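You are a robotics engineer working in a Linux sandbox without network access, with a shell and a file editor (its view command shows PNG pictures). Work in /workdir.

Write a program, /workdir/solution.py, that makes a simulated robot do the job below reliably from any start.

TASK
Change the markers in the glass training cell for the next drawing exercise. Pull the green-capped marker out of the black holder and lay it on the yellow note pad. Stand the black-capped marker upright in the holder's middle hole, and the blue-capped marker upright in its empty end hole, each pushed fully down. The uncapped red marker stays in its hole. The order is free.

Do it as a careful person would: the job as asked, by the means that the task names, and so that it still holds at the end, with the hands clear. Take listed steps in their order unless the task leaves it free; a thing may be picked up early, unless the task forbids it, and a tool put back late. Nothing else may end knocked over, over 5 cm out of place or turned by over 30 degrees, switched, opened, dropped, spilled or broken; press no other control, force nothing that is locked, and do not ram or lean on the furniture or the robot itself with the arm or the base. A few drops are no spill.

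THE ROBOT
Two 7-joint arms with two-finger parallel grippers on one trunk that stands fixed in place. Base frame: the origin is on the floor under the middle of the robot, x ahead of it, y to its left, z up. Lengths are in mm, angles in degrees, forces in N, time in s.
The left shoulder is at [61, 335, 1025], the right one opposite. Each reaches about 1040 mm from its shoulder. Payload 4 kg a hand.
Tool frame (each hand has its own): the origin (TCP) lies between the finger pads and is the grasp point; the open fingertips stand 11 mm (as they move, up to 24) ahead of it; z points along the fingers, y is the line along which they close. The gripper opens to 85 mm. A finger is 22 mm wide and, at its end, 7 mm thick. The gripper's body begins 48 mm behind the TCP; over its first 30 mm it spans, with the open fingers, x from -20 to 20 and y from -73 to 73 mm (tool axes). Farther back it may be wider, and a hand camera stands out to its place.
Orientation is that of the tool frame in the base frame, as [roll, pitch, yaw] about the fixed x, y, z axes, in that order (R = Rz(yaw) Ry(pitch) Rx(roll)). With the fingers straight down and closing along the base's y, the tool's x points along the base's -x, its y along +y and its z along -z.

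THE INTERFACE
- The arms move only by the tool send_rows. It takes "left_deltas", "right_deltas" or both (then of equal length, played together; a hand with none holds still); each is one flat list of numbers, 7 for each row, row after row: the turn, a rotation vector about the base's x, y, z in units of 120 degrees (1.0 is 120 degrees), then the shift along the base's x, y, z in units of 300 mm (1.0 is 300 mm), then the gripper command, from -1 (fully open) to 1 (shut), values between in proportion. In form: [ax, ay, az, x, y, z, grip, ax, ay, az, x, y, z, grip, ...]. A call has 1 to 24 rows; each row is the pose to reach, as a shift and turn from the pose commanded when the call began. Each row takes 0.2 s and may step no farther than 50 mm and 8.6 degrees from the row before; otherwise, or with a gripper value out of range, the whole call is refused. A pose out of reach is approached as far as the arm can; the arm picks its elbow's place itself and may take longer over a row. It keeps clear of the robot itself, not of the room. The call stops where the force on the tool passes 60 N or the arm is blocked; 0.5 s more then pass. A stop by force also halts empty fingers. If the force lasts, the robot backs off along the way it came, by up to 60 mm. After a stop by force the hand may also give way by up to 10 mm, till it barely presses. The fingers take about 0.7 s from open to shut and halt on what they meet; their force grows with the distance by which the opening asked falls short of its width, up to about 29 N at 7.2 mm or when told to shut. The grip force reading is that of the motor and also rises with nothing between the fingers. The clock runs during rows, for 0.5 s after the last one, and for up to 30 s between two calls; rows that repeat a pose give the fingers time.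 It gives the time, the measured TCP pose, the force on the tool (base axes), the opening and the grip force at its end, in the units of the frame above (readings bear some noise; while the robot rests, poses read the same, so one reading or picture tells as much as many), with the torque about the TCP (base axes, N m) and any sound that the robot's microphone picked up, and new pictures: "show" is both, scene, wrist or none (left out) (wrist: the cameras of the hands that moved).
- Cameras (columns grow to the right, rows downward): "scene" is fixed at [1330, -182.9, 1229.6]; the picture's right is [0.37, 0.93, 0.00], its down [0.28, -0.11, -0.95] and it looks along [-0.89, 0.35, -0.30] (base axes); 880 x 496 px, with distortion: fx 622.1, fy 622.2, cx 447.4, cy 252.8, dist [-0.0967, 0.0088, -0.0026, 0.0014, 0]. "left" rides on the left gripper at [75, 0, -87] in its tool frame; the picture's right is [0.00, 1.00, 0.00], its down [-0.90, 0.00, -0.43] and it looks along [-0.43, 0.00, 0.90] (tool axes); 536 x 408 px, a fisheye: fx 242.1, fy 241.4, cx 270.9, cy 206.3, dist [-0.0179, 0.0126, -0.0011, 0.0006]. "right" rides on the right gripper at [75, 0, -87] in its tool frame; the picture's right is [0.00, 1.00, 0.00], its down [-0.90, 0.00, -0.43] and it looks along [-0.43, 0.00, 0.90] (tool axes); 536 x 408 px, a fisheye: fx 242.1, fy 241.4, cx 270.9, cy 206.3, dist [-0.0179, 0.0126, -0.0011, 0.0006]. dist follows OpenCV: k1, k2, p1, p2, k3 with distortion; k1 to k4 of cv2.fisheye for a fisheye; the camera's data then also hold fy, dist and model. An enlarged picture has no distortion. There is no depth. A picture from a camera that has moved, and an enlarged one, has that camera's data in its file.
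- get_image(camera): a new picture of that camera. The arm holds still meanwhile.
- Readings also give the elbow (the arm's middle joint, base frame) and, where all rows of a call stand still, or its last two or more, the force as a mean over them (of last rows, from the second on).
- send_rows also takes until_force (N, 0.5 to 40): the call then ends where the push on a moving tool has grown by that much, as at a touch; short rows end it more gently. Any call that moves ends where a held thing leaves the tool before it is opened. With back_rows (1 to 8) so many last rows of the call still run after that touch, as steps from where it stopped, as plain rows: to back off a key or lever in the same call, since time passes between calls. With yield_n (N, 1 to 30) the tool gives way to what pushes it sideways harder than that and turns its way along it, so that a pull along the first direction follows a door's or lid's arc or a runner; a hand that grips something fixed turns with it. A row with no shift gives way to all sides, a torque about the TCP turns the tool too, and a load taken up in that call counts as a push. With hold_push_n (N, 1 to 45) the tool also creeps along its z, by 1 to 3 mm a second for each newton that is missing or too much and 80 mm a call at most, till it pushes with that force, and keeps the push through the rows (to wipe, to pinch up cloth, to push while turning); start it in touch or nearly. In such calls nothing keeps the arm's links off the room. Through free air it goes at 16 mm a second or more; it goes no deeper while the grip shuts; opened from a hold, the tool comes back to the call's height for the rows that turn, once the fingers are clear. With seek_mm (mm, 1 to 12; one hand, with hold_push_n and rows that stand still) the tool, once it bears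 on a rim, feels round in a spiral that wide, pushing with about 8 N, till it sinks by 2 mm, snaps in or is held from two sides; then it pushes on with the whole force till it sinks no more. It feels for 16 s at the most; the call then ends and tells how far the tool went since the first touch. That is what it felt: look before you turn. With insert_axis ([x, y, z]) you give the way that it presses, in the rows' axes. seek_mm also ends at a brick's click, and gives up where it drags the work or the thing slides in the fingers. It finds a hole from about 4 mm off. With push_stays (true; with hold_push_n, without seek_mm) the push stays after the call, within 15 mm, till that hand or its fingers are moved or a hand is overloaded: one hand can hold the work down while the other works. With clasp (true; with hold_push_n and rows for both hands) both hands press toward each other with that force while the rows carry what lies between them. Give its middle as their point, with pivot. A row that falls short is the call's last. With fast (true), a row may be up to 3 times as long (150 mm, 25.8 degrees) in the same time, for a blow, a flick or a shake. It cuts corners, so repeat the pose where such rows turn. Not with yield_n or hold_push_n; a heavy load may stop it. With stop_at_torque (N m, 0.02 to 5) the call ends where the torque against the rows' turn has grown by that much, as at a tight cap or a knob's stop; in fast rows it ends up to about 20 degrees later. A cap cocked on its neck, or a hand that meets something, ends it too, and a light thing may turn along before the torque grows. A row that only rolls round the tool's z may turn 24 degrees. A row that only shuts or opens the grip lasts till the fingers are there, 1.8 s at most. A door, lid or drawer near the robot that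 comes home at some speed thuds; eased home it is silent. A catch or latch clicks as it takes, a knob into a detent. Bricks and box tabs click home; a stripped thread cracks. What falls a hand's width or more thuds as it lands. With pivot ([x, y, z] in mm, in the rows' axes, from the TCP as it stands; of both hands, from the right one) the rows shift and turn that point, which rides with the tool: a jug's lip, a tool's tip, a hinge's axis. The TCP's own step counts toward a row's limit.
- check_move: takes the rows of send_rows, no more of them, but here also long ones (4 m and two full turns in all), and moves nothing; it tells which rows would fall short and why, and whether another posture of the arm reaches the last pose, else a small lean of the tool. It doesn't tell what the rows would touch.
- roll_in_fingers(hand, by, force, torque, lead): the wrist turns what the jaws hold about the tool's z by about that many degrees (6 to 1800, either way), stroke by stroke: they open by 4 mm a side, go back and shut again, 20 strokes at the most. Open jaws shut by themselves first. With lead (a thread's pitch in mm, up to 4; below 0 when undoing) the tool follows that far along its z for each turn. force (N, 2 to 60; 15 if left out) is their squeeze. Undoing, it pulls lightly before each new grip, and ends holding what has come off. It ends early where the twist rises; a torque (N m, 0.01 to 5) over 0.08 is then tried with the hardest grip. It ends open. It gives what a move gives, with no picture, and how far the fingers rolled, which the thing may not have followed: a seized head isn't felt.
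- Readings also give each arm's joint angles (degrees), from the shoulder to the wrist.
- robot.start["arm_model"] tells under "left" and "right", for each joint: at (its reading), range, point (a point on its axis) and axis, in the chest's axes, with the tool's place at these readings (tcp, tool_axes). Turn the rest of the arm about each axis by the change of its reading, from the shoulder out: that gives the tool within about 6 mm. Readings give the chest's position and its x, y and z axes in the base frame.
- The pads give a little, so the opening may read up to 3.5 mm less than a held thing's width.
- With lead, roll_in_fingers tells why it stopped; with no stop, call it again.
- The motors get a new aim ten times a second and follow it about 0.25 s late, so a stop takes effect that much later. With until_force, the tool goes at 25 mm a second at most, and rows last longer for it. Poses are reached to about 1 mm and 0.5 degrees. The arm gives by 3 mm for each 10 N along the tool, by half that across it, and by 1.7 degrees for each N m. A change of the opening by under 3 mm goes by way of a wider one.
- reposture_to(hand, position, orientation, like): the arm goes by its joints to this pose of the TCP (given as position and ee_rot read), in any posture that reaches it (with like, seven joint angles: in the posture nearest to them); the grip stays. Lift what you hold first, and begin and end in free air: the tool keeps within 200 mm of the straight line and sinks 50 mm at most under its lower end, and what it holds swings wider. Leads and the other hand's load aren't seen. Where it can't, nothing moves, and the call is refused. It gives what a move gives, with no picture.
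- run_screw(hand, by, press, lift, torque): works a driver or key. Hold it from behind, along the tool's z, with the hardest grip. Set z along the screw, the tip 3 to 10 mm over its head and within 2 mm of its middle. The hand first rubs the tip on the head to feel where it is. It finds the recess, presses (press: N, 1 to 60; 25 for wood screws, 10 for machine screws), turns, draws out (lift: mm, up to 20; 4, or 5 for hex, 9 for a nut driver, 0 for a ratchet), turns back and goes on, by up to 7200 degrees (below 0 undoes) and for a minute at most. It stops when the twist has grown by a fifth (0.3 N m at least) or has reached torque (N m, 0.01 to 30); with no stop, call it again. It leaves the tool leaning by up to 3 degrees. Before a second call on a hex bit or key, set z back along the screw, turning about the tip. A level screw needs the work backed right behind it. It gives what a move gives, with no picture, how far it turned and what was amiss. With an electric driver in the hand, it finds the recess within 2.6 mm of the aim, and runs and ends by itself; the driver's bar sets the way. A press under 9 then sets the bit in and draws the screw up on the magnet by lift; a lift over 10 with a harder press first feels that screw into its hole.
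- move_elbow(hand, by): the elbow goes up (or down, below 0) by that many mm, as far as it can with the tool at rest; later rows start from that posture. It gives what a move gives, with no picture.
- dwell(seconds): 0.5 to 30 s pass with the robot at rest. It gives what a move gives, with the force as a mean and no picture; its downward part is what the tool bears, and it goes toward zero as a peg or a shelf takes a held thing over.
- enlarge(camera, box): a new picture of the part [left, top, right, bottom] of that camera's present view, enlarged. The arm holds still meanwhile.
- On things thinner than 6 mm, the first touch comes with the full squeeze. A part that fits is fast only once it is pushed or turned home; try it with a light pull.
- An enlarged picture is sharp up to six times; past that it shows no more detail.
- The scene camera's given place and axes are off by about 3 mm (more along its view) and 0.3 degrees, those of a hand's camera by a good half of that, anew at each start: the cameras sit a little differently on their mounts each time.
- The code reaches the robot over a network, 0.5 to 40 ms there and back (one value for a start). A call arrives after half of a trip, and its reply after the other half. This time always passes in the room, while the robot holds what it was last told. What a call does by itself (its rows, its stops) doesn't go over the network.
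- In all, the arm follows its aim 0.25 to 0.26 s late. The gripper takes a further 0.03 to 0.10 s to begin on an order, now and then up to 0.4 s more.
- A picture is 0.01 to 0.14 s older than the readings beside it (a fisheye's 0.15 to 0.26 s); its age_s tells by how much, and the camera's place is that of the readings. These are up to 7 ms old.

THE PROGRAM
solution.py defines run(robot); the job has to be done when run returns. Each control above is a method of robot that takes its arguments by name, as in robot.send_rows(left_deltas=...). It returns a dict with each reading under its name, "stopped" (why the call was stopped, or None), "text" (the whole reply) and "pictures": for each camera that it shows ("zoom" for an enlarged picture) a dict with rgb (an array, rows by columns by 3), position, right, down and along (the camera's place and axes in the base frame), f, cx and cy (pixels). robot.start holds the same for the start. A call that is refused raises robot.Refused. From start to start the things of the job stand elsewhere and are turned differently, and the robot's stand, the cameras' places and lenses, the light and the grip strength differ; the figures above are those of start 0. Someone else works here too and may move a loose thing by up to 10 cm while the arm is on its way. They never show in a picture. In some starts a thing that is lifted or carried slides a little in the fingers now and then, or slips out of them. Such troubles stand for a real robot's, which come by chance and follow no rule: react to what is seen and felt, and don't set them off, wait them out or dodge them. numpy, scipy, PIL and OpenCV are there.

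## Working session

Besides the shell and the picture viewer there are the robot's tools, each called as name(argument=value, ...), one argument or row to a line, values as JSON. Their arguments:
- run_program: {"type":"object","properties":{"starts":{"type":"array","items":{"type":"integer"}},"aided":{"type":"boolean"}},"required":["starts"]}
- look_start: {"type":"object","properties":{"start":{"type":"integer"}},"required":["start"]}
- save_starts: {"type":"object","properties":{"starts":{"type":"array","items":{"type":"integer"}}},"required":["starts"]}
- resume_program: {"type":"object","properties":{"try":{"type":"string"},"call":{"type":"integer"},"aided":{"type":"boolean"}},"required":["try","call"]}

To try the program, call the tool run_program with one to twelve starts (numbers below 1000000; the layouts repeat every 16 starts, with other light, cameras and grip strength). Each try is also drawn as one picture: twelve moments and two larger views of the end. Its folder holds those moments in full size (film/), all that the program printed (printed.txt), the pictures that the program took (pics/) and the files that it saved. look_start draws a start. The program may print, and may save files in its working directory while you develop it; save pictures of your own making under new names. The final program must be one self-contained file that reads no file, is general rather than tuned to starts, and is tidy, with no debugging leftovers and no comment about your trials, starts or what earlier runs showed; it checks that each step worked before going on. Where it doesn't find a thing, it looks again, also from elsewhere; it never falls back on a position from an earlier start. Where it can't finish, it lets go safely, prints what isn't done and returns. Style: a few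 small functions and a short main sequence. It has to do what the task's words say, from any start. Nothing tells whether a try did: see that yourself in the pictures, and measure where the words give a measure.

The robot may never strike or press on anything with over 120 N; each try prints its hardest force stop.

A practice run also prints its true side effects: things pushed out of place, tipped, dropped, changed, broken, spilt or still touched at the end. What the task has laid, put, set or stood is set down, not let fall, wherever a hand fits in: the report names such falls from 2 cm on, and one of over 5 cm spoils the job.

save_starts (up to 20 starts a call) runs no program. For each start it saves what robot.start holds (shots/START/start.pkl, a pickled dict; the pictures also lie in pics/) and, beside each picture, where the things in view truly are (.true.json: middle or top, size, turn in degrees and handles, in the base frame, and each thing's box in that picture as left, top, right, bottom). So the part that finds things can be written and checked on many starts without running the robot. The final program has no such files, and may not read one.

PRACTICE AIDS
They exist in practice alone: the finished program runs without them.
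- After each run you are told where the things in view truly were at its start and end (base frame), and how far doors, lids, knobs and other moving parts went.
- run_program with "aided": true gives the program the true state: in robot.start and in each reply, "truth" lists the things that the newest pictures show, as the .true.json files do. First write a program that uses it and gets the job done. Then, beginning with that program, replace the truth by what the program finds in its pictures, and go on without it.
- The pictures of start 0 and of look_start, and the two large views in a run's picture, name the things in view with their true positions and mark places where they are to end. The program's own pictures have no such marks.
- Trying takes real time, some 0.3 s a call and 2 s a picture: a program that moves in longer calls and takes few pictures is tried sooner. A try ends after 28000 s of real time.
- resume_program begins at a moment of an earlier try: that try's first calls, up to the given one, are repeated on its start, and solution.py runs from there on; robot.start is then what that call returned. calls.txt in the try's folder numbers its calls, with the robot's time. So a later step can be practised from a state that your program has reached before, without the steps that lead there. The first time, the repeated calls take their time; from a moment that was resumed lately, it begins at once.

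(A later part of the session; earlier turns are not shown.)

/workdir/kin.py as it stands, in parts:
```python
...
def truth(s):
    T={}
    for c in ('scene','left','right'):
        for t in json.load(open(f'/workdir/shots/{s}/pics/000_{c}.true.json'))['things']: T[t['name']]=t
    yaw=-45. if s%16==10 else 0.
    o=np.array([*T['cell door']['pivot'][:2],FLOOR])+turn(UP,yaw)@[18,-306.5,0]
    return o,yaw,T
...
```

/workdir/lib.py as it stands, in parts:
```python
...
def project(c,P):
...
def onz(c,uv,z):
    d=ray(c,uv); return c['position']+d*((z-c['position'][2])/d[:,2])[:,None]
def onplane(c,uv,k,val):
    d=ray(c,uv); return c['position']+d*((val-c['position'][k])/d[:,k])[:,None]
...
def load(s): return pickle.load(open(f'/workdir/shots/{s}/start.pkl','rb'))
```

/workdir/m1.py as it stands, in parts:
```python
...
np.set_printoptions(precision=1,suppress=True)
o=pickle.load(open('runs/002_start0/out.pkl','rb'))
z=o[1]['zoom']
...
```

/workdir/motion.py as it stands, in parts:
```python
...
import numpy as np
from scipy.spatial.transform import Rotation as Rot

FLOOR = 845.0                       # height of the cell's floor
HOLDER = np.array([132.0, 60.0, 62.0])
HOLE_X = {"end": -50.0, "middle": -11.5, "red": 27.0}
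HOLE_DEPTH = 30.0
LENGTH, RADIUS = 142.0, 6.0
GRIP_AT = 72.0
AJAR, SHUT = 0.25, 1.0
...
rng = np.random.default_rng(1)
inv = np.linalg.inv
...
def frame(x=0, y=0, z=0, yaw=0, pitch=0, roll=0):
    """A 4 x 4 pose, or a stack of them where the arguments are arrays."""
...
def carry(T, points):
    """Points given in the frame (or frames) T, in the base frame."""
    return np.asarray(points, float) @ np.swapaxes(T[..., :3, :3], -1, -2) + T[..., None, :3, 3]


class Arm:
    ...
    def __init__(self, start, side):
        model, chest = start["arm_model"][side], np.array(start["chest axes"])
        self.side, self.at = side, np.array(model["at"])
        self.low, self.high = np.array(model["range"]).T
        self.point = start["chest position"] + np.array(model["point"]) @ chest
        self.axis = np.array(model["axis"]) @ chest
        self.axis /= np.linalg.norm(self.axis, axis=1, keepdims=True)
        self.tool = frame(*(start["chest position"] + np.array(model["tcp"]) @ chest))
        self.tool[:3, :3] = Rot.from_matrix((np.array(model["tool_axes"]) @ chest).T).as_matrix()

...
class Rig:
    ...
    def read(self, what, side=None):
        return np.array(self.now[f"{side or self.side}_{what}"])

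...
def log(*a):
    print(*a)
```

View /workdir/pics/a.png

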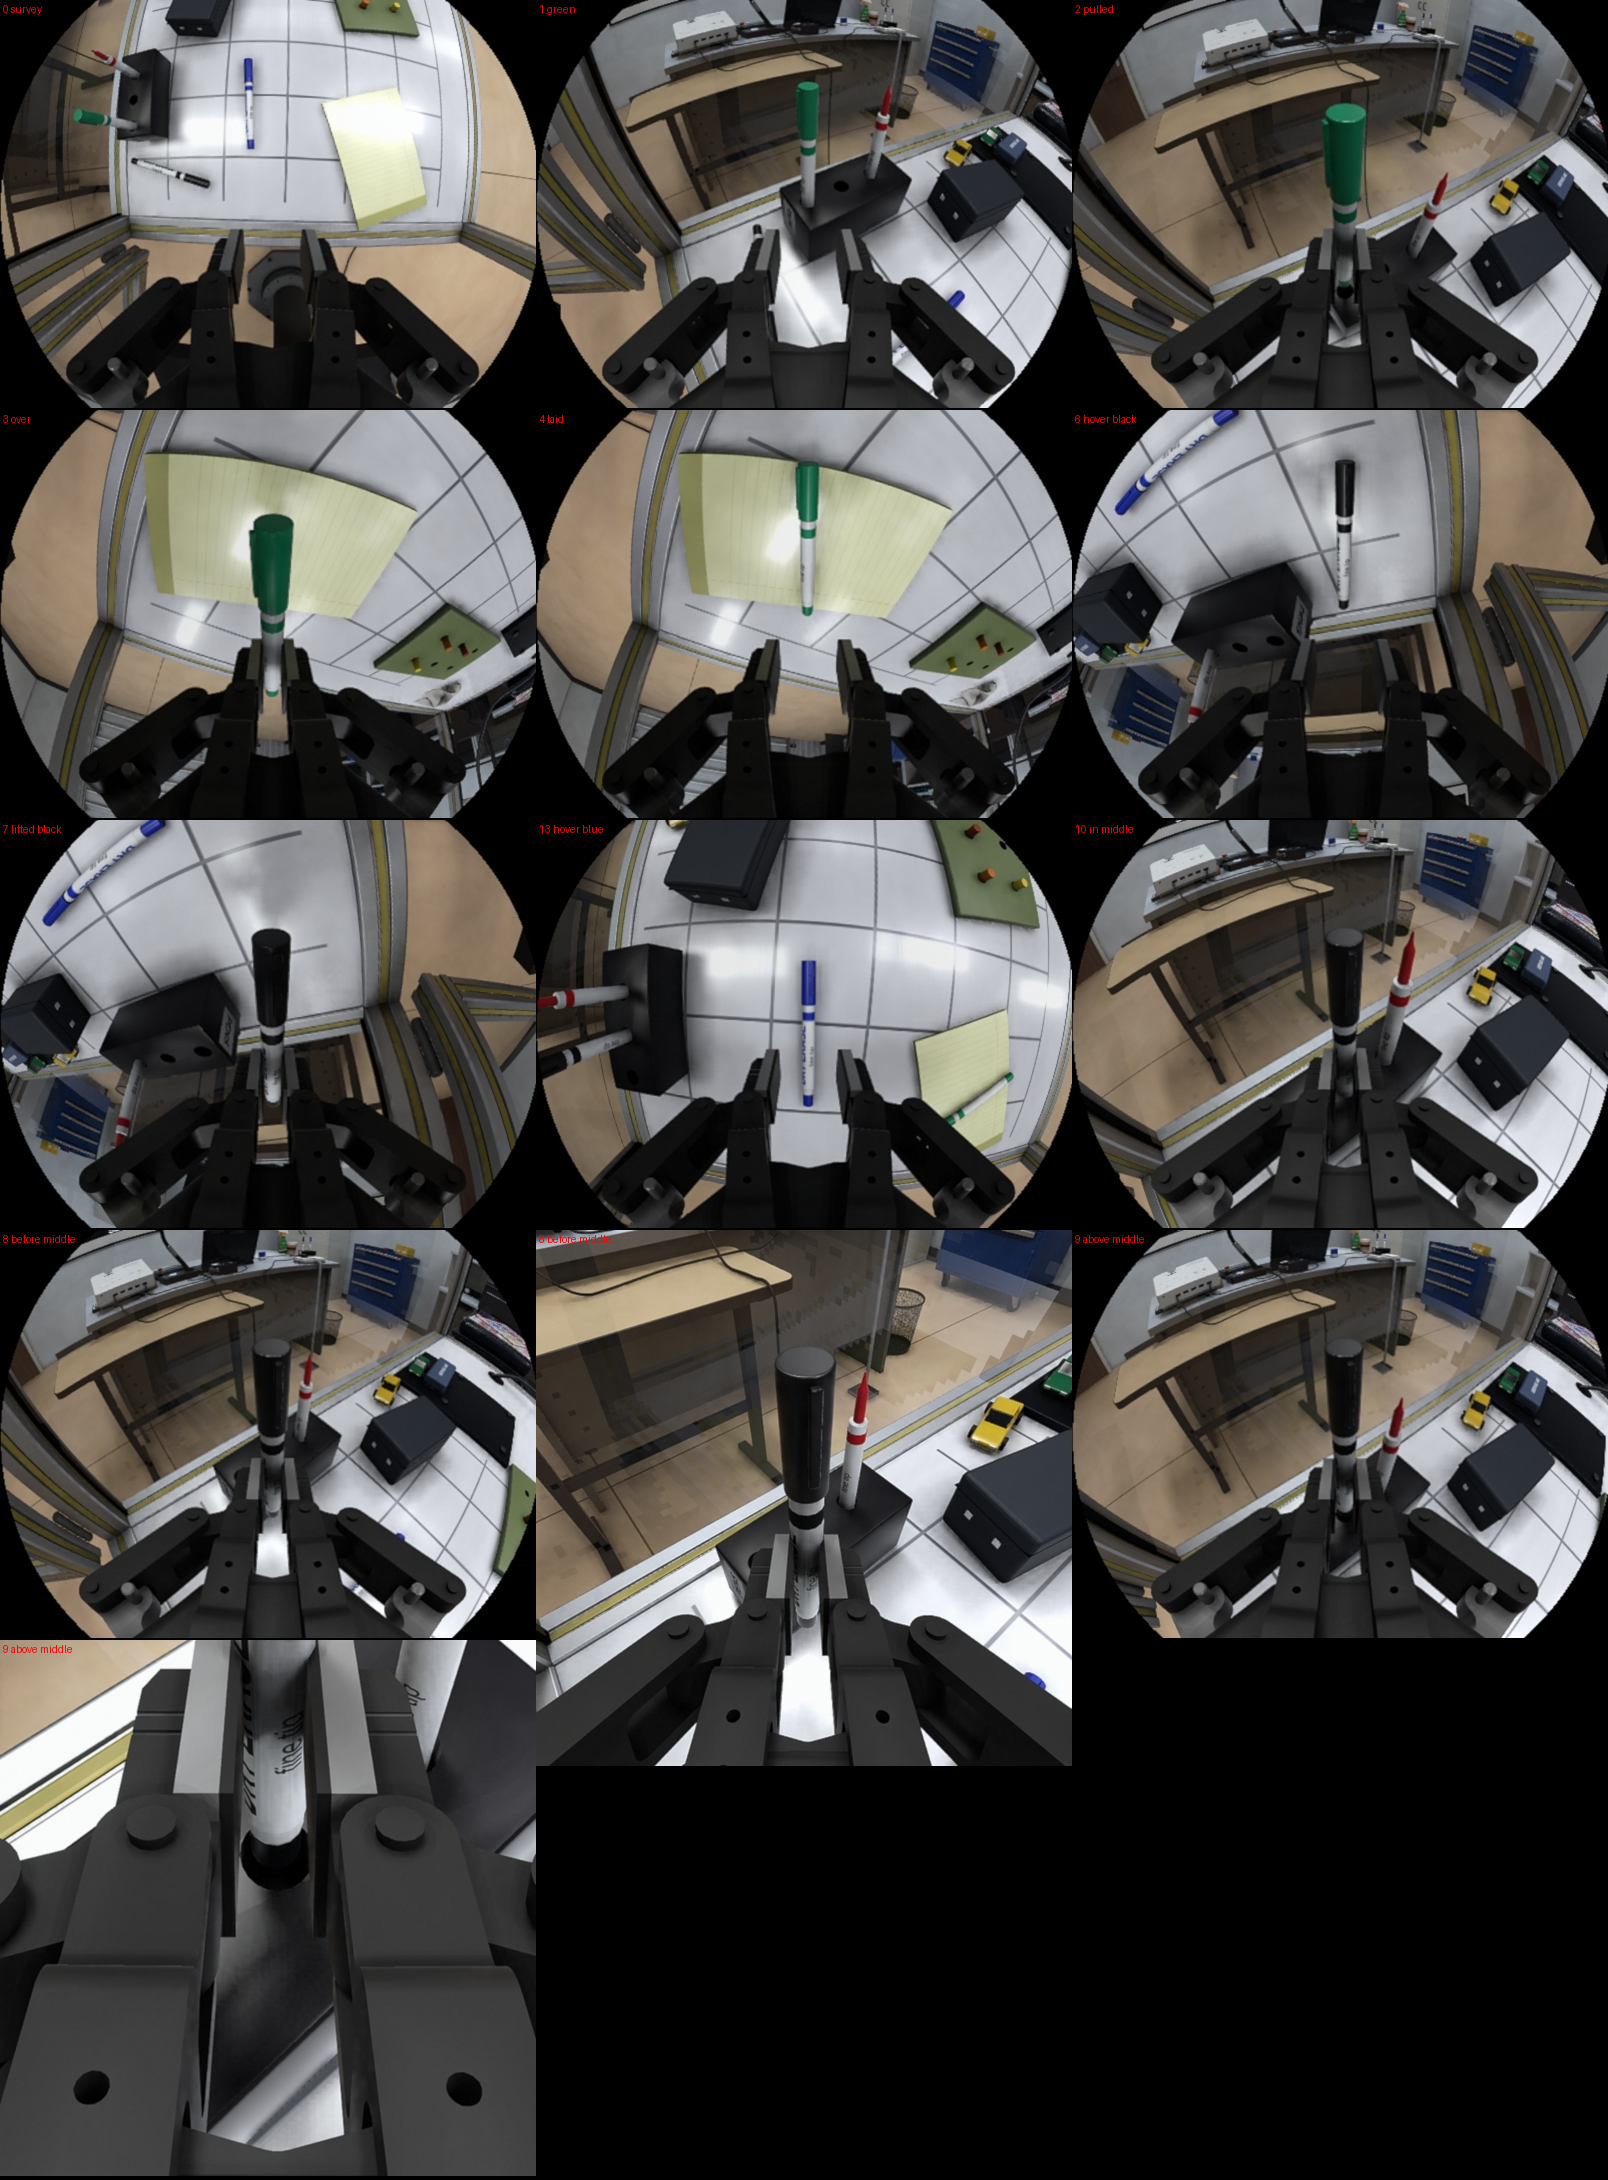

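```bash
cd /workdir; cat > m3.py <<'E'
from lib import *
from motion import *
from PIL import Image
from scipy.ndimage import map_coordinates
np.set_printoptions(precision=1,suppress=True,linewidth=200)
o=pickle.load(open('runs/002_start0/out.pkl','rb'))
S=pickle.load(open('runs/005_start0/shots.pkl','rb'))
def smp(c,P,ch=0):
    uv=project(c,P); return map_coordinates(c['rgb'][...,ch].astype('f4'),[uv[...,1],uv[...,0]],order=1)
def edges(x,v):
    g=np.gradient(cv2.GaussianBlur(v.astype('f4')[None],(0,0),2)[0]); a=abs(g)
    return [(round(x[i],1),round(float(g[i]),1)) for i in range(1,len(x)-1) if a[i]>a[i-1] and a[i]>=a[i+1] and a[i]>.25*a.max()]
c=o[0]['zoom']
b=onplane(c,[[297,220]],0,739)[0]; print(b)
n=c['position']-b; n[2]=0; n/=np.linalg.norm(n); s=np.cross([0,0,1],n)
z=np.arange(900,1030,.1)
for z0 in (930,960,1000):
    b=onplane(c,[[{930:281,960:291,1000:304}[z0],{930:400,960:290,1000:140}[z0]]],0,739)[0]
    y=np.arange(-12,12,.05); print('width',b,edges(y,smp(c,b+y[:,None]*s,2 if z0<990 else 0)))
b=onplane(c,[[297,220]],0,739)[0]
print('green along',edges(z-877,smp(c,np.c_[0*z+b[0],0*z+b[1],z]+5.6*n)))
x=np.arange(-10,155,.1)
for i,T in ((6,frame(672,255,851,-107.8)@frame(-66)),(13,frame(766,122,851,2)@frame(-66)),(4,frame(697,-84,859,119)@frame(-66))):
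    c=S[i]['pic']; print(S[i]['tag'],edges(x,smp(c,carry(T,np.c_[x,0*x,0*x+5.3]))))
    y=np.arange(-12,12,.05); print(' cap',edges(y,smp(c,carry(T,np.c_[0*y+106,y,0*y]))),' plug',edges(y,smp(c,carry(T,np.c_[0*y+5,y,0*y]))))
c=o[1]['zoom']; b=onz(c,[[1300-880,158]],907)[0]; print('hole',edges(y,smp(c,b+y[:,None]*s)))
def topview(c,zz,x0,x1,y0,y1,s):
    X,Y=np.meshgrid(np.arange(x1,x0,-s),np.arange(y1,y0,-s),indexing='ij')
    uv=project(c,np.dstack([X,Y,0*X+zz])).astype('f4')
    return (255*(cv2.remap(c['rgb'],uv[...,0],uv[...,1],cv2.INTER_LINEAR)/255.)**.5).astype('u1')
Image.fromarray(np.hstack([topview(c,907,710,870,241,321,.25) for c in (S[0]['pic'],S[5]['pic'],S[1]['pic'],S[9]['zoom'],S[11]['pic'])])).save('pics/a.png')
E
python3 m3.py
```

```text
[739.  287.6 972.1]
width [739.  287.8 922.9] [(np.float64(-9.2), 5.7), (np.float64(-8.8), -1.6), (np.float64(-6.2), 3.6)]
width [739.  287.7 953.2] [(np.float64(-9.3), 5.6), (np.float64(-6.3), 6.7), (np.float64(5.2), -3.7)]
width [739.  287.5 993.4] [(np.float64(-9.1), -7.5), (np.float64(-7.1), 4.2), (np.float64(-6.7), -3.8), (np.float64(6.1), 8.6)]
green along [(np.float64(23.6), 8.5), (np.float64(83.2), -21.7), (np.float64(90.8), 22.2), (np.float64(96.8), -10.7), (np.float64(136.6), 10.4), (np.float64(137.1), -5.9), (np.float64(140.5), 10.2)]
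hover black [(np.float64(-5.0), -3.1), (np.float64(-2.0), 2.8), (np.float64(1.1), -4.1), (np.float64(2.4), -3.6), (np.float64(13.7), 4.9), (np.float64(86.1), -9.9), (np.float64(92.9), 7.9), (np.float64(98.7), -7.1), (np.float64(141.1), 4.5)]
 cap [(np.float64(-7.2), -5.0), (np.float64(-1.0), 2.6), (np.float64(0.4), -1.8), (np.float64(5.3), 6.2)]  plug [(np.float64(-6.3), -1.0), (np.float64(-4.3), -2.4), (np.float64(-3.3), -1.0), (np.float64(2.4), -0.9), (np.float64(4.3), 3.2)]
hover blue [(np.float64(-3.9), -4.3), (np.float64(-0.6), 4.1), (np.float64(3.1), -7.5), (np.float64(16.4), 6.0), (np.float64(88.2), -6.5), (np.float64(95.3), 7.1), (np.float64(101.5), -7.1), (np.float64(140.7), 4.8)]
 cap [(np.float64(-7.1), -3.0), (np.float64(-6.2), -2.2), (np.float64(1.8), -0.9), (np.float64(5.3), 2.9)]  plug [(np.float64(-6.3), -1.2), (np.float64(-5.2), -3.2), (np.float64(-4.3), -1.7), (np.float64(3.6), 2.1), (np.float64(4.6), 3.4)]
laid [(np.float64(4.7), -3.5), (np.float64(15.8), 5.0), (np.float64(86.4), -10.0), (np.float64(93.7), 8.8), (np.float64(99.9), -7.2), (np.float64(142.1), 4.2)]
 cap [(np.float64(-7.4), -6.2), (np.float64(-1.5), 1.9), (np.float64(-0.1), -2.0), (np.float64(5.8), 6.1)]  plug [(np.float64(-7.3), -2.9), (np.float64(-3.7), 0.7), (np.float64(0.1), -0.8), (np.float64(0.9), 0.7), (np.float64(1.9), 2.9)]
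hole [(np.float64(-7.6), -2.1), (np.float64(7.5), 2.1)]
```

View /workdir/pics/a.png

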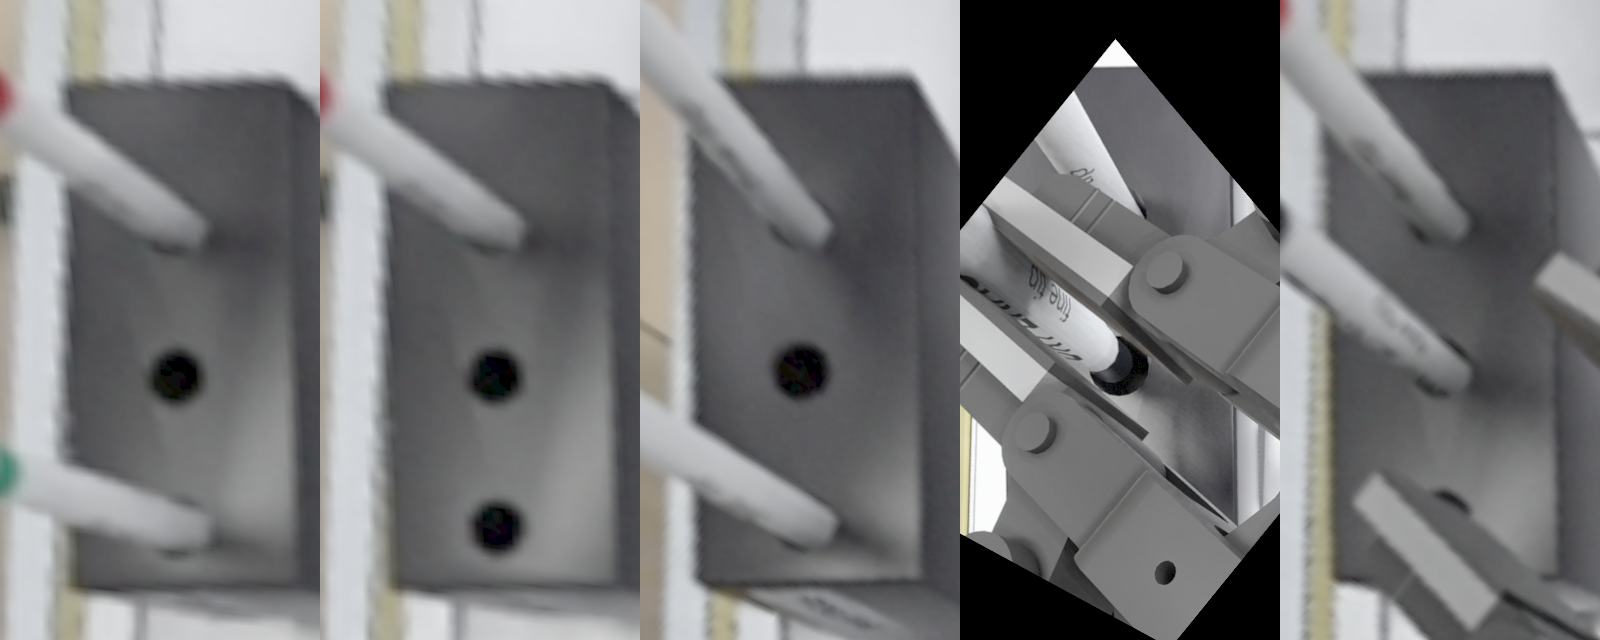

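save_starts(
  starts=[16,17,18,19,20,21,22,23,24,25,26,27,28,29,30,31,42,58,74,34],
)

```text
shots/16: start.pkl, pics/000_scene.true.json, pics/000_right.true.json, pics/000_left.true.json
shots/17: start.pkl, pics/000_scene.true.json, pics/000_right.true.json, pics/000_left.true.json
shots/18: start.pkl, pics/000_scene.true.json, pics/000_right.true.json, pics/000_left.true.json
shots/19: start.pkl, pics/000_scene.true.json, pics/000_right.true.json, pics/000_left.true.json
shots/20: start.pkl, pics/000_scene.true.json, pics/000_right.true.json, pics/000_left.true.json
shots/21: start.pkl, pics/000_scene.true.json, pics/000_right.true.json, pics/000_left.true.json
shots/22: start.pkl, pics/000_scene.true.json, pics/000_right.true.json, pics/000_left.true.json
shots/23: start.pkl, pics/000_scene.true.json, pics/000_right.true.json, pics/000_left.true.json
shots/24: start.pkl, pics/000_scene.true.json, pics/000_right.true.json, pics/000_left.true.json
shots/25: start.pkl, pics/000_scene.true.json, pics/000_right.true.json, pics/000_left.true.json
shots/26: start.pkl, pics/000_scene.true.json, pics/000_right.true.json, pics/000_left.true.json
shots/27: start.pkl, pics/000_scene.true.json, pics/000_right.true.json, pics/000_left.true.json
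shots/28: start.pkl, pics/000_scene.true.json, pics/000_right.true.json, pics/000_left.true.json
shots/29: start.pkl, pics/000_scene.true.json, pics/000_right.true.json, pics/000_left.true.json
shots/30: start.pkl, pics/000_scene.true.json, pics/000_right.true.json, pics/000_left.true.json
shots/31: start.pkl, pics/000_scene.true.json, pics/000_right.true.json, pics/000_left.true.json
shots/42: start.pkl, pics/000_scene.true.json, pics/000_right.true.json, pics/000_left.true.json
shots/58: start.pkl, pics/000_scene.true.json, pics/000_right.true.json, pics/000_left.true.json
shots/74: start.pkl, pics/000_scene.true.json, pics/000_right.true.json, pics/000_left.true.json
shots/34: start.pkl, pics/000_scene.true.json, pics/000_right.true.json, pics/000_left.true.json
```

```bash
cd /workdir; cat > vision.py <<'E'


# ---------------------------------------------------------------- seeing

def project(picture, points):
    """Pixel columns and rows of points, and whether the camera's own hand leaves them in view."""
    x, y, z = np.moveaxis((points - picture["position"]) @ np.array(
        [picture["right"], picture["down"], picture["along"]]).T, -1, 0)
    r, k = np.hypot(x, y) + 1e-6, picture.get("dist", np.zeros(4))
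    angle = np.arctan2(r, z)
    if picture.get("model") == "fisheye":
        scale = angle * np.polyval([*k[3::-1], 1], angle ** 2) / r
    else:
        slope = np.tan(np.minimum(angle, 1.2))
        scale = slope * np.polyval([k[1], k[0], 1], slope ** 2) / r
    free = (y < 0.09 * z) | ((np.abs(x) < 0.09 * z) & (y < 0.62 * z)) | (picture.get("model") == "radial")
    return (picture["f"] * scale * x + picture["cx"], picture.get("fy", picture["f"]) * scale * y + picture["cy"],
            free & (angle < 1.08))


def tint(picture, colour):
    """A map of the picture that is about 1 on the colour and 0 on white."""
    rgb = picture["rgb"].astype(np.float32)
    least = rgb.min(2)
    r, g, b = np.moveaxis(rgb / rgb[least >= np.percentile(least, 85)].mean(0), 2, 0) + 0.03
    return {"black": lambda: -np.log(np.maximum(r, np.maximum(g, b))) / 1.5,
            "blue": lambda: 1.6 * (b - np.maximum(r, g)) / (b + 0.1),
            "green": lambda: 1.6 * np.minimum(g - r, 3 * (g - b)) / (g + 0.1),
            "red": lambda: 1.6 * (r - np.maximum(g, b)) / (r + 0.1),
            "yellow": lambda: 3 * (g - b - np.abs(r - g)) / (g + 0.1)}[colour]()


def sample(picture, plane, points):
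    """The map's values at points of the room; nan where they are out of view."""
    column, row, free = project(picture, points)
    return np.where(free, map_coordinates(plane, [row, column], order=1, cval=np.nan), np.nan)


def find_cell(pictures):
    """The cell's frame (middle of its front rail, x inward), from the yellow strips in its floor rails."""
    step, corner = 4, np.array([0, -1200])
    x, y = np.meshgrid(np.arange(corner[0], 1500, step), np.arange(corner[1], 1200, step))
    strips = 0
    for picture in pictures:
        seen = sample({**picture, "model": picture["model"]}, tint(picture, "yellow"), np.dstack([x, y, 0 * x + FLOOR + 4]))
        strips += np.minimum(cv2.morphologyEx(np.nan_to_num(seen).astype(np.float32), cv2.MORPH_TOPHAT, np.ones((5, 5))), 0.7)
    found = []
    for yaw in np.arange(-75, 76, 1.0):
        rails = carry(frame(yaw=yaw), [[350, 330, 0], [0, 330, 0], [0, -330, 0], [350, -330, 0]])[:, :2] / step + 125
        kernel = cv2.polylines(np.zeros((251, 251), np.uint8), [np.int32(rails * 16)], False, 255, 1, cv2.LINE_AA, 4)
        _, score, _, at = cv2.minMaxLoc(cv2.filter2D(strips, -1, kernel / kernel.sum(), borderType=cv2.BORDER_CONSTANT))
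        found.append((score, *(corner + step * np.array(at)), yaw))
    found.sort(reverse=True)
    return found
E
cat > tcell.py <<'E'
from scipy.ndimage import map_coordinates
exec(open('motion.py').read()); exec(open('vision.py').read())
import os,time
from lib import load
from kin import truth
for s in sorted(map(int,os.listdir('shots'))):
    st=load(s); t=time.time(); f=find_cell(st['pictures'].values()); o,yaw,T=truth(s)
    b=f[0]; far=[c for c in f if abs(c[3]-b[3])>5 or np.hypot(c[1]-b[1],c[2]-b[2])>30][0]
    print(s,round(b[0],2),round(far[0],2),round(b[1]-o[0]),round(b[2]-o[1]),b[3]-yaw,round(time.time()-t,1),end=' | ')
E
python3 tcell.py
```

```text
0 0.44 0.42 -346 392 73.0 3.5 | 1 0.53 0.51 0 -2 -1.0 4.0 | 2 0.46 0.38 8 4 -3.0 5.6 | 3 0.53 0.4 -2 0 -1.0 5.6 | 4 0.42 0.41 -322 386 73.0 5.4 | 5 0.47 0.39 -2 -6 -1.0 5.0 | 6 0.48 0.39 2 4 -1.0 3.6 | 7 0.47 0.37 -360 400 72.0 4.1 | 8 0.48 0.4 2 4 -2.0 3.8 | 9 0.44 0.41 -354 396 72.0 4.9 | 10 0.75 0.55 0 -1 -2.0 5.4 | 11 0.49 0.44 -350 396 73.0 5.6 | 12 0.58 0.34 -8 2 -1.0 5.6 | 13 0.46 0.33 6 8 -2.0 4.6 | 14 0.45 0.39 -8 2 -2.0 5.7 | 15 0.58 0.42 0 0 -2.0 5.0 | 16 0.51 0.45 -350 396 73.0 5.2 | 17 0.53 0.43 -4 2 -2.0 5.0 | 18 0.65 0.33 -4 4 -2.0 5.0 | 19 0.52 0.37 -322 392 74.0 4.9 | 20 0.45 0.43 -354 398 73.0 5.4 | 21 0.47 0.34 -2 -2 -1.0 5.2 | 22 0.49 0.49 -358 404 73.0 4.8 | 23 0.58 0.34 0 -4 -1.0 5.6 | 24 0.49 0.47 -266 368 70.0 5.2 | 25 0.48 0.41 -314 380 74.0 5.4 | 26 0.82 0.57 -4 -5 -1.0 5.4 | 27 0.39 0.35 -274 400 65.0 5.6 | 28 0.46 0.42 -4 2 -1.0 5.9 | 29 0.48 0.42 -6 4 -1.0 6.2 | 30 0.46 0.42 -4 -6 -1.0 6.0 | 31 0.55 0.38 -4 0 -1.0 5.8 | 34 0.56 0.34 0 0 -2.0 6.6 | 42 0.73 0.56 -4 -1 -1.0 6.1 | 58 0.9 0.72 -4 -1 -2.0 6.6 | 74 0.88 0.76 4 3 -2.0 5.7 | 
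```

```bash
cd /workdir; cat > t2.py <<'E'
from scipy.ndimage import map_coordinates
exec(open('motion.py').read()); exec(open('vision.py').read())
from lib import load
from PIL import Image
rows=[]
for s in (0,7,24):
    st=load(s); row=[]
    x,y=np.meshgrid(np.arange(200,1200,4),np.arange(-600,700,4))
    for p in st['pictures'].values():
        P=np.dstack([x,y,0*x+FLOOR+4]); c,r,f=project(p,P)
        row.append(cv2.remap(p['rgb'],c.astype('f4'),r.astype('f4'),cv2.INTER_LINEAR))
        seen=sample(p,tint(p,'yellow'),P)
        row.append(np.repeat(np.clip(255*cv2.morphologyEx(np.nan_to_num(seen).astype('f4'),cv2.MORPH_TOPHAT,np.ones((5,5))),0,255).astype('u1')[...,None],3,2))
    rows.append(np.hstack(row))
Image.fromarray(np.vstack(rows)).save('pics/a.png')
E
python3 t2.py
```

```text
(no output)
```

View /workdir/pics/a.png

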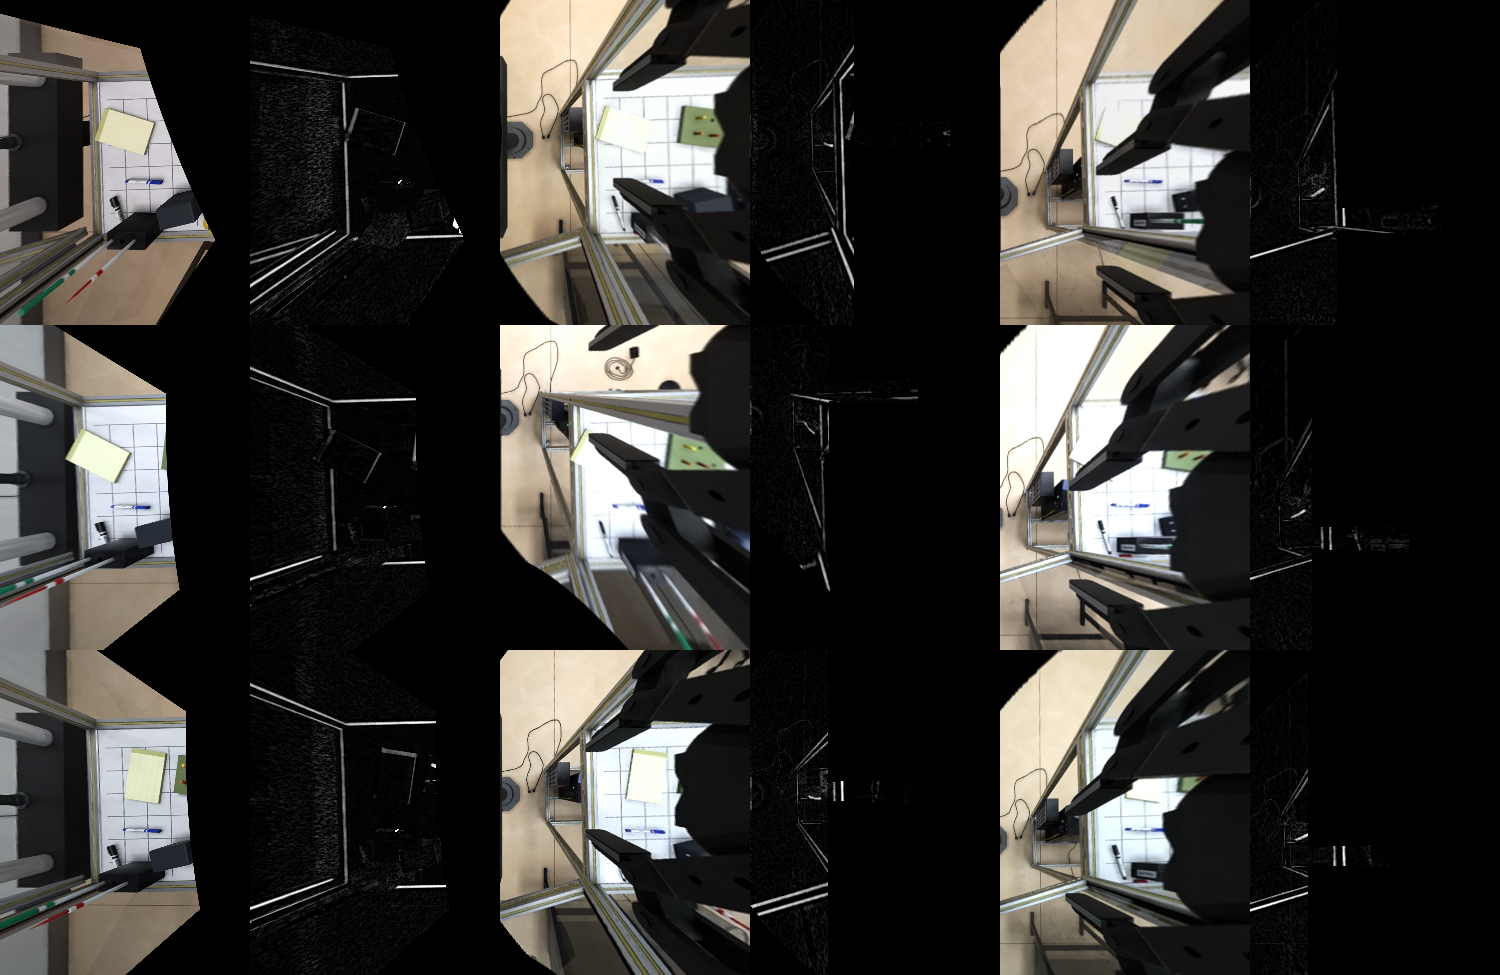

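```bash
cd /workdir; python3 - <<'E'
s=open('vision.py').read()
s=s[:s.index('def find_cell')]
s=s.replace('''    return {"black"''','''    return {"white": lambda: np.clip(np.minimum(r, np.minimum(g, b)), 0, 1) ** 2,
            "black"''')
s=s.replace('''    free = (y < 0.09 * z) | ((np.abs(x) < 0.09 * z) & (y < 0.62 * z)) | (picture.get("model") == "radial")
''','''    free = (y < 0.09 * z) | ((np.abs(x) < 0.09 * z) & (y < 0.62 * z))
''')
s=s.replace('''    return (picture["f"] * scale * x + picture["cx"], picture.get("fy", picture["f"]) * scale * y + picture["cy"],
            free & (angle < 1.08))''','''    return picture["f"] * scale * x + picture["cx"], picture.get("fy", picture["f"]) * scale * y + picture["cy"], free''')
s=s.replace('''def sample(picture, plane, points):''','''def sample(picture, plane, points, anywhere=False):''').replace("np.where(free, map","np.where(free | anywhere, map")
s+='''def find_cell(pictures):
    """The cell's frame (middle of its front rail, x inward), from its white floor and the rails' yellow strips."""
    step, corner = 5, np.array([100, -1100])
    x, y = np.meshgrid(np.arange(corner[0], 1400, step), np.arange(corner[1], 1100, step))
    from_above = lambda colour: [np.nan_to_num(sample(p, tint(p, colour), np.dstack([x, y, 0 * x + FLOOR + 4]), True))
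                                 for p in pictures]
    strips = np.mean([cv2.morphologyEx(m, cv2.MORPH_TOPHAT, np.ones((4, 4))).clip(0, 0.6) for m in from_above("yellow")], 0)
    white = np.mean(from_above("white"), 0)
    found = []
    for yaw in np.arange(-75, 76, 1.5):
        outline = carry(frame(yaw=yaw), [[350, 330, 0], [0, 330, 0], [0, -330, 0], [350, -330, 0]])[:, :2]
        outline = [np.int32(16 * (outline / step + 100))]
        rails = cv2.polylines(np.zeros((201, 201), np.uint8), outline, False, 255, 1, cv2.LINE_AA, 4)
        floor = cv2.fillPoly(np.zeros((201, 201), np.uint8), outline, 255, shift=4)
        _, score, _, at = cv2.minMaxLoc(cv2.filter2D(strips, -1, rails / rails.sum()) * cv2.filter2D(white, -1, floor / floor.sum()))
        found.append((score, *(corner + step * np.array(at)), yaw))
    found.sort(reverse=True)
    return found
'''
open('vision.py','w').write(s)
E
sed -i 's/round(b\[0\],2),round(far\[0\],2)/round(b[0],3),round(far[0]\/b[0],2)/' tcell.py; python3 tcell.py
```

```text
0 0.138 0.6 0 -4 -1.5 3.9 | 1 0.164 0.49 0 -4 -1.5 4.0 | 2 0.148 0.55 0 -4 -1.5 3.9 | 3 0.188 0.52 -5 2 -1.5 2.8 | 4 0.166 0.54 -5 -4 -1.5 2.8 | 5 0.166 0.55 -5 -4 -1.5 2.5 | 6 0.179 0.51 0 2 -1.5 2.6 | 7 0.121 0.67 0 2 -1.5 2.5 | 8 0.125 0.61 -5 2 -1.5 2.7 | 9 0.152 0.62 -5 -8 -1.5 2.9 | 10 0.212 0.61 -3 -3 -1.5 2.5 | 11 0.168 0.51 0 -4 -1.5 2.5 | 12 0.189 0.49 -5 2 -1.5 2.5 | 13 0.179 0.53 0 2 -1.5 2.7 | 14 0.17 0.51 -5 -4 -1.5 2.6 | 15 0.174 0.52 -5 -4 -1.5 2.7 | 16 0.133 0.58 0 2 -1.5 2.5 | 17 0.193 0.49 -5 -4 -1.5 2.6 | 18 0.206 0.46 -5 -4 -1.5 2.5 | 19 0.118 0.66 -5 -4 -1.5 2.5 | 20 0.155 0.59 0 -4 -1.5 2.5 | 21 0.182 0.53 -5 -4 -1.5 2.5 | 22 0.162 0.59 0 -4 -1.5 2.7 | 23 0.165 0.58 0 -4 -1.5 2.4 | 24 0.188 0.5 0 -4 -1.5 2.5 | 25 0.132 0.56 0 2 -1.5 2.4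 | 26 0.22 0.55 -3 -3 -1.5 2.5 | 27 0.099 0.71 -5 -4 -1.5 2.5 | 28 0.176 0.49 -5 2 -1.5 2.5 | 29 0.17 0.56 -5 2 -1.5 2.6 | 30 0.159 0.57 -5 -4 -1.5 2.5 | 31 0.158 0.58 -5 2 -1.5 2.4 | 34 0.187 0.46 0 -4 -1.5 2.4 | 42 0.198 0.62 -3 -3 -1.5 2.4 | 58 0.221 0.7 -8 -3 -1.5 2.4 | 74 0.226 0.65 2 2 -1.5 2.4 | 
```

```bash
cd /workdir; python3 - <<'E'
s=open('vision.py').read()
s=s.replace('''    found.sort(reverse=True)
    return found
''','''    score, x, y, yaw = max(found)
    return frame(x, y, FLOOR, yaw) if score > 0.04 else None
''')
s+='''

def edges(points, across):
    """Pairs of points just inside and just outside of an outline."""
    points, across = np.broadcast_arrays(np.array(points, float), np.array(across, float))
    return np.stack([points - across, points + across], 1)


def marker_edges(gap, standing=False):
    """The edges of a marker's coloured parts (x from its tail to its cap, z toward the camera)."""
    rings = [(CAP, -1, CAP_RADIUS), (BAND[1], 1, RADIUS), (BAND[0], -1, RADIUS)] + [(PLUG, 1, RADIUS)] * (not standing)
    flanks = [(x, CAP_RADIUS) for x in range(106, 140, 8)] + [(np.mean(BAND), RADIUS)] + [(9, 5)] * (not standing)
    return np.concatenate(
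        [edges([[x, r * np.sin(a), r * np.cos(a)] for a in (-0.6, -0.2, 0.2, 0.6)], [gap * way, 0, 0]) for x, way, r in rings]
        + [edges([[x, side * r, 0] for x, r in flanks], [0, side * gap, 0]) for side in (-1, 1)])


def box_edges(size, gap):
    """The upper and lower edges of a box that stands on the origin."""
    outline = [(t, s, 0, s) for t in np.linspace(-0.85, 0.85, 7) for s in (-1, 1)]
    outline += [(s, t, s, 0) for t in np.linspace(-0.75, 0.75, 4) for s in (-1, 1)]
    return np.concatenate([edges([[x * size[0] / 2, y * size[1] / 2, z] for x, y, _, _ in outline],
                                 [[gap * u, gap * v, gap * w] for _, _, u, v in outline])
                           for z, w in ([(0, -1), (size[2], 1)] if size[2] else [(0, 0)])])


def ring_edges(radius, gap):
    around = np.array([[np.cos(a), np.sin(a), 0] for a in np.arange(24) * np.pi / 12])
    return edges(radius * around, gap * around)


def matcher(picture, colour, pairs):
    """A function that tells, from 0 to 1, how well the edges of that colour fit the picture at given frames."""
    plane = tint(picture, colour)

    def match(T):
        seen = sample(picture, plane, carry(T, pairs.reshape(-1, 3)))
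        return np.nan_to_num(np.tanh(2 * (seen[:, ::2] - seen[:, 1::2]))).mean(1)
    return match


def fit(match, place, seeds, spread, rounds=14):
    """The frame place(*values) that matches best, searched for around the seeds, and its score."""
    seeds = np.array(seeds, float).reshape(-1, len(spread))
    if not len(seeds):
        return None, 0.0
    for k in range(rounds):
        scores = np.concatenate([match(place(*part.T)) for part in np.array_split(seeds, len(seeds) // 4000 + 1)])
        best = seeds[np.argsort(-scores)[:25]]
        seeds = np.r_[best, best[rng.integers(len(best), size=500)] + rng.normal(size=(500, len(spread))) * spread * 0.78 ** k]
    return place(*best[0]), scores.max()


def seeds_of(picture, colour, cell, height, step, yaws):
    """Places in the cell at that height that show the colour, each with every one of the yaws."""
    spots = np.mgrid[-20:420:step, -330:330:step, height:height + 1].reshape(3, -1).T
    spots = spots[sample(picture, tint(picture, colour), carry(cell, spots)) > 0.3, :2]
    return np.c_[np.repeat(spots, len(yaws), 0), np.tile(yaws, len(spots))]


def find_holder(picture, cell):
    """The holder's frame: a black box with the red marker standing in it."""
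    body = matcher(picture, "black", box_edges(HOLDER, 2))
    red = matcher(picture, "red", np.array([[[HOLE_X["red"], 0, z], [HOLE_X["red"] + x, y, z]] for z in (123, 140, 148)
                                            for x, y in ((10, 0), (-10, 0), (0, 10), (0, -10))]))
    T, score = fit(lambda T: 1.6 * body(T) + 0.3 * red(T), lambda x, y, yaw: cell @ frame(x, y, 0, yaw) @ frame(-HOLE_X["red"]),
                   seeds_of(picture, "red", cell, 123, 3, range(0, 360, 6)), (4, 4, 4))
    return T, score


def find_pad(picture, cell):
    match = matcher(picture, "yellow", np.r_[box_edges(PAD, 4), box_edges(PAD, 12)])
    T, score = fit(match, lambda x, y, yaw: cell @ frame(x, y, PAD_TOP, yaw),
                   np.mgrid[0:400:12, -280:280:12, 0:180:10].reshape(3, -1).T, (8, 8, 6))
    return T, score


def find_lying(picture, colour, cell):
    """The frame of the marker of that colour where it lies flat in the cell."""
    T, score = fit(matcher(picture, colour, marker_edges(2.7)), lambda x, y, yaw: cell @ frame(x, y, RADIUS, yaw) @ frame(-120),
                   seeds_of(picture, colour, cell, RADIUS, 3.5, range(0, 360, 6)), (3, 3, 3))
    return T, score


def find_standing(picture, colour, hole):
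    """The frame of the marker of that colour if it stands in or over the hole."""
    away = hole[:2, 3] - picture["position"][:2]
    place = lambda x, y, z: frame(*hole[:3, 3]) @ frame(x, y, z - HOLE_DEPTH, np.degrees(np.arctan2(*away[::-1])), -90)
    T, score = fit(matcher(picture, colour, marker_edges(2.7, True)), place,
                   np.mgrid[-4:5:2, -4:5:2, -4:36:2].reshape(3, -1).T, (1, 1, 2))
    return T, score


def find_hole(picture, hole):
    """The frame of an empty hole near where it is expected."""
    T, score = fit(matcher(picture, "black", np.r_[ring_edges(7.5, 0.8), ring_edges(7.5, 2.5)]),
                   lambda x, y: hole @ frame(x, y), np.mgrid[-10:11:1.5, -10:11:1.5].reshape(2, -1).T, (1, 1))
    return T, score


def find_held(picture, colour, expected):
    """The frame of the marker in the fingers, which may have slid or pivoted there."""
    place = lambda x, y, z, pitch: expected @ frame(GRIP_AT + x, y, z, 0, pitch) @ frame(-GRIP_AT)
    seeds = np.mgrid[-30:31:2, -2:3:2, -4:5:4, -24:25:4].reshape(4, -1).T
    rough, score = fit(matcher(picture, colour, marker_edges(2.7)), place, seeds, (2, 1, 2, 2))
    expected = rough
    T, fine = fit(matcher(picture, colour, np.r_[marker_edges(0.8), marker_edges(1.6)]), place, [0, 0, 0, 0], (1.5, 1, 1.5, 1.5))
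    return T, score, fine, rough
'''
open('vision.py','w').write(s)
s=open('motion.py').read()
s=s.replace('''LENGTH, RADIUS = 142.0, 6.0
''','''PAD, PAD_TOP = (203.0, 136.0, 0), 7.0
LENGTH, RADIUS, CAP_RADIUS = 142.0, 5.75, 6.4
PLUG, BAND, CAP = 16.0, (87.8, 95.2), 101.4      # where the colours change, from a marker's tail
''').replace("from scipy.spatial","from scipy.ndimage import map_coordinates\nfrom scipy.spatial")
open('motion.py','w').write(s)
E
cat > t3.py <<'E'
exec(open('motion.py').read()); exec(open('vision.py').read())
import pickle,time
np.set_printoptions(precision=1,suppress=True,linewidth=200)
S=pickle.load(open('runs/005_start0/shots.pkl','rb'))
cell=frame(567.5,26.5,FLOOR,-1.5)
def d(r,off=0):
    if r[0] is None: return 'none'
    T=r[0]@frame(off); return f"{T[:3,3]} x{T[:3,0].round(2)*100} {r[1]:.2f}"
H=frame(789,282,845,.6)
for i in (0,5,12,1,6,11,13,16):
    p=S[i]['pic']; t=time.time(); print(i,S[i]['tag'])
    print('  holder',d(find_holder(p,cell)),' pad',d(find_pad(p,cell)))
    for c in ('green','black','blue'): print('  ',c,d(find_lying(p,c,cell),66),[round(float(find_standing(p,c,H@frame(HOLE_X[h],0,62))[1]),2) for h in ('end','middle')])
    print('  holes',[d(find_hole(p,H@frame(HOLE_X[h],0,62))) for h in ('end','middle')],round(time.time()-t,1))
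for i,c in ((2,'green'),(3,'green'),(7,'black'),(8,'black'),(9,'black'),(14,'blue'),(15,'blue')):
    for k in ('pic','zoom'):
        if k in S[i]:
            E=S[i]['tool']@S[i]['held']; r=find_held(S[i][k],c,E)
            print(i,k,carry(inv(E)@r[0],[[0,0,0],[140,0,0]]).ravel(),carry(inv(E)@r[3],[[0,0,0],[140,0,0]]).ravel(),round(r[1],2),round(r[2],2))
E
python3 t3.py
```

```text
0 survey
  holder [785.2 275.5 845. ] x[100.  -5.   0.] 0.95  pad [695.8 -77.8 852. ] x[95. 32.  0.] 0.60
   green none [0.84, 0.1]
   black [673.2 252.2 850.8] x[-32. -95.   0.] 0.96 [0.39, 0.35]
   blue [764.8 120.2 850.8] x[100.   4.   0.] 0.86 [0.21, 0.16]
  holes ['[729.1 296.8 907. ] x[100.   1.   0.] 0.53', '[775.9 276.9 907. ] x[100.   1.   0.] 0.84'] 10.3
5 survey
  holder [785.9 274.4 845. ] x[100.  -2.   0.] 0.98  pad [694.5 -77.9 852. ] x[95. 32.  0.] 0.57
   green [697.7 -86.4 850.8] x[-50.  86.   0.] 0.79 [0.06, 0.12]
   black [673.2 252.6 850.8] x[-32. -95.   0.] 0.95 [0.1, 0.36]
   blue [764.9 120.3 850.8] x[100.   4.   0.] 0.87 [0.1, 0.18]
  holes ['[738.1 276.6 907. ] x[100.   1.   0.] 0.85', '[775.9 277.1 907. ] x[100.   1.   0.] 0.85'] 10.3
12 survey
  holder [785.8 274.2 845. ] x[100.  -2.   0.] 0.94  pad [694.4 -77.9 852. ] x[95. 32.  0.] 0.59
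   green [697.9 -86.5 850.8] x[-51.  86.   0.] 0.79 [0.06, 0.2]
   black [917.4 264.6 850.8] x[-28. -96.   0.] 0.54 [0.1, 0.81]
   blue [765.  120.1 850.8] x[100.   4.   0.] 0.87 [0.1, 0.36]
  holes ['[738.3 276.5 907. ] x[100.   1.   0.] 0.86', '[773.  299.4 907. ] x[100.   1.   0.] 0.47'] 7.4
1 green
  holder [787.3 278.4 845. ] x[100.  -1.   0.] 0.92  pad [956.9 302.  852. ] x[81. 58.  0.] 0.23
   green none [0.95, 0.05]
   black [1003.2  275.8  850.8] x[-94. -34.   0.] 0.47 [0.43, 0.11]
   blue none [0.19, 0.27]
  holes ['[729.  286.2 907. ] x[100.   1.   0.] 0.30', '[777.3 280.8 907. ] x[100.   1.   0.] 0.90'] 7.5
6 hover black
  holder none  pad [638.7 255.8 852. ] x[  3. 100.   0.] 0.29
   green none [0.0, 0.0]
   black [672.6 257.9 850.8] x[-31. -95.   0.] 0.99 [0.0, 0.0]
   blue [764.5 126.5 850.8] x[100.   3.   0.] 0.84 [0.0, 0.0]
  holes ['[736.1 279.7 907. ] x[100.   1.   0.] 0.21', '[762.3 272.4 907. ] x[100.   1.   0.] 0.00'] 8.7
11 stood middle
  holder [788.1 278.9 845. ] x[100.  -1.   0.] 0.76  pad [958.4 308.4 852. ] x[84. 54.  0.] 0.30
   green none [0.13, 0.23]
   black [851.  387.7 850.8] x[   6. -100.    0.] 0.45 [0.36, 0.95]
   blue none [0.26, 0.41]
  holes ['[750.9 287.8 907. ] x[100.   1.   0.] 0.00', '[773.2 267.8 907. ] x[100.   1.   0.] 0.31'] 4.9
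13 hover blue
  holder [790.2 275.  845. ] x[ 98. -22.   0.] 0.63  pad [948.7 -70.9 852. ] x[-53.  85.   0.] 0.30
   green none [0.0, 0.0]
   black [882.9 228.8 850.8] x[ 48. -88.   0.] 0.44 [0.0, 0.0]
   blue [766.4 121.5 850.8] x[100.   3.   0.] 0.94 [0.0, 0.0]
  holes ['[729.1 271.4 907. ] x[100.   1.   0.] 0.00', '[785.8 296.8 907. ] x[100.   1.   0.] 0.38'] 8.2
16 laid
  holder [821.8  -9.  845. ] x[-10. 100.   0.] 0.26  pad [692.7 -73.2 852. ] x[95. 31.  0.] 0.43
   green [698.3 -84.3 850.8] x[-54.  84.   0.] 0.73 [0.0, 0.0]
   black [900.5   4.8 850.8] x[   8. -100.    0.] 0.45 [0.0, 0.0]
   blue [701.4 142.8 850.8] x[   0. -100.    0.] 0.95 [0.0, 0.0]
  holes ['[729.1 271.4 907. ] x[100.   1.   0.] 0.00', '[767.6 271.8 907. ] x[100.   1.   0.] 0.00'] 6.8
2 pic [ -1.9  -0.3  -0.6 138.1  -0.3  -1.4] [-10.9  -0.7  -3.6 129.   -0.7  -8.8] 0.83 0.71
3 pic [ -2.7  -0.7  -1.4 137.2  -0.7  -3.5] [-11.6  -1.   -3.7 128.2  -1.  -11.1] 0.83 0.72
7 pic [  0.6  -0.5  38.6 127.1  -0.5 -21.4] [ -0.8  -0.3  39.7 121.3  -0.3 -29. ] 0.9 0.65
8 pic [-11.4  -0.4  19.8 122.   -0.4 -22.6] [ -6.2  -0.3  36.9 115.4  -0.3 -32.6] 0.77 0.58
8 zoom [-14.6  -0.6   9.7 122.5  -0.6 -18.9] [-11.6  -0.4  25.3 118.3  -0.4 -27.1] 0.75 0.59
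9 pic [-10.   -0.3   2.2 129.5  -0.3 -10.1] [-17.   -1.1   0.4 122.1  -1.1 -15.9] 0.9 0.83
9 zoom [-31.4  -0.5 -39.8  96.5  -0.5  17.2] [-29.1  -0.5 -38.5  98.8  -0.5  18.4] 0.52 0.41
14 pic [ -0.3  -0.8  -1.1 139.7  -0.8  -3.9] [  1.9  -0.8   0.4 141.8  -0.8   3. ] 0.94 0.91
15 pic [ -0.2  -0.3  -1.  139.8  -0.3  -4.4] [  1.1  -0.    0.  141.1  -0.   -1.2] 0.95 0.91
```

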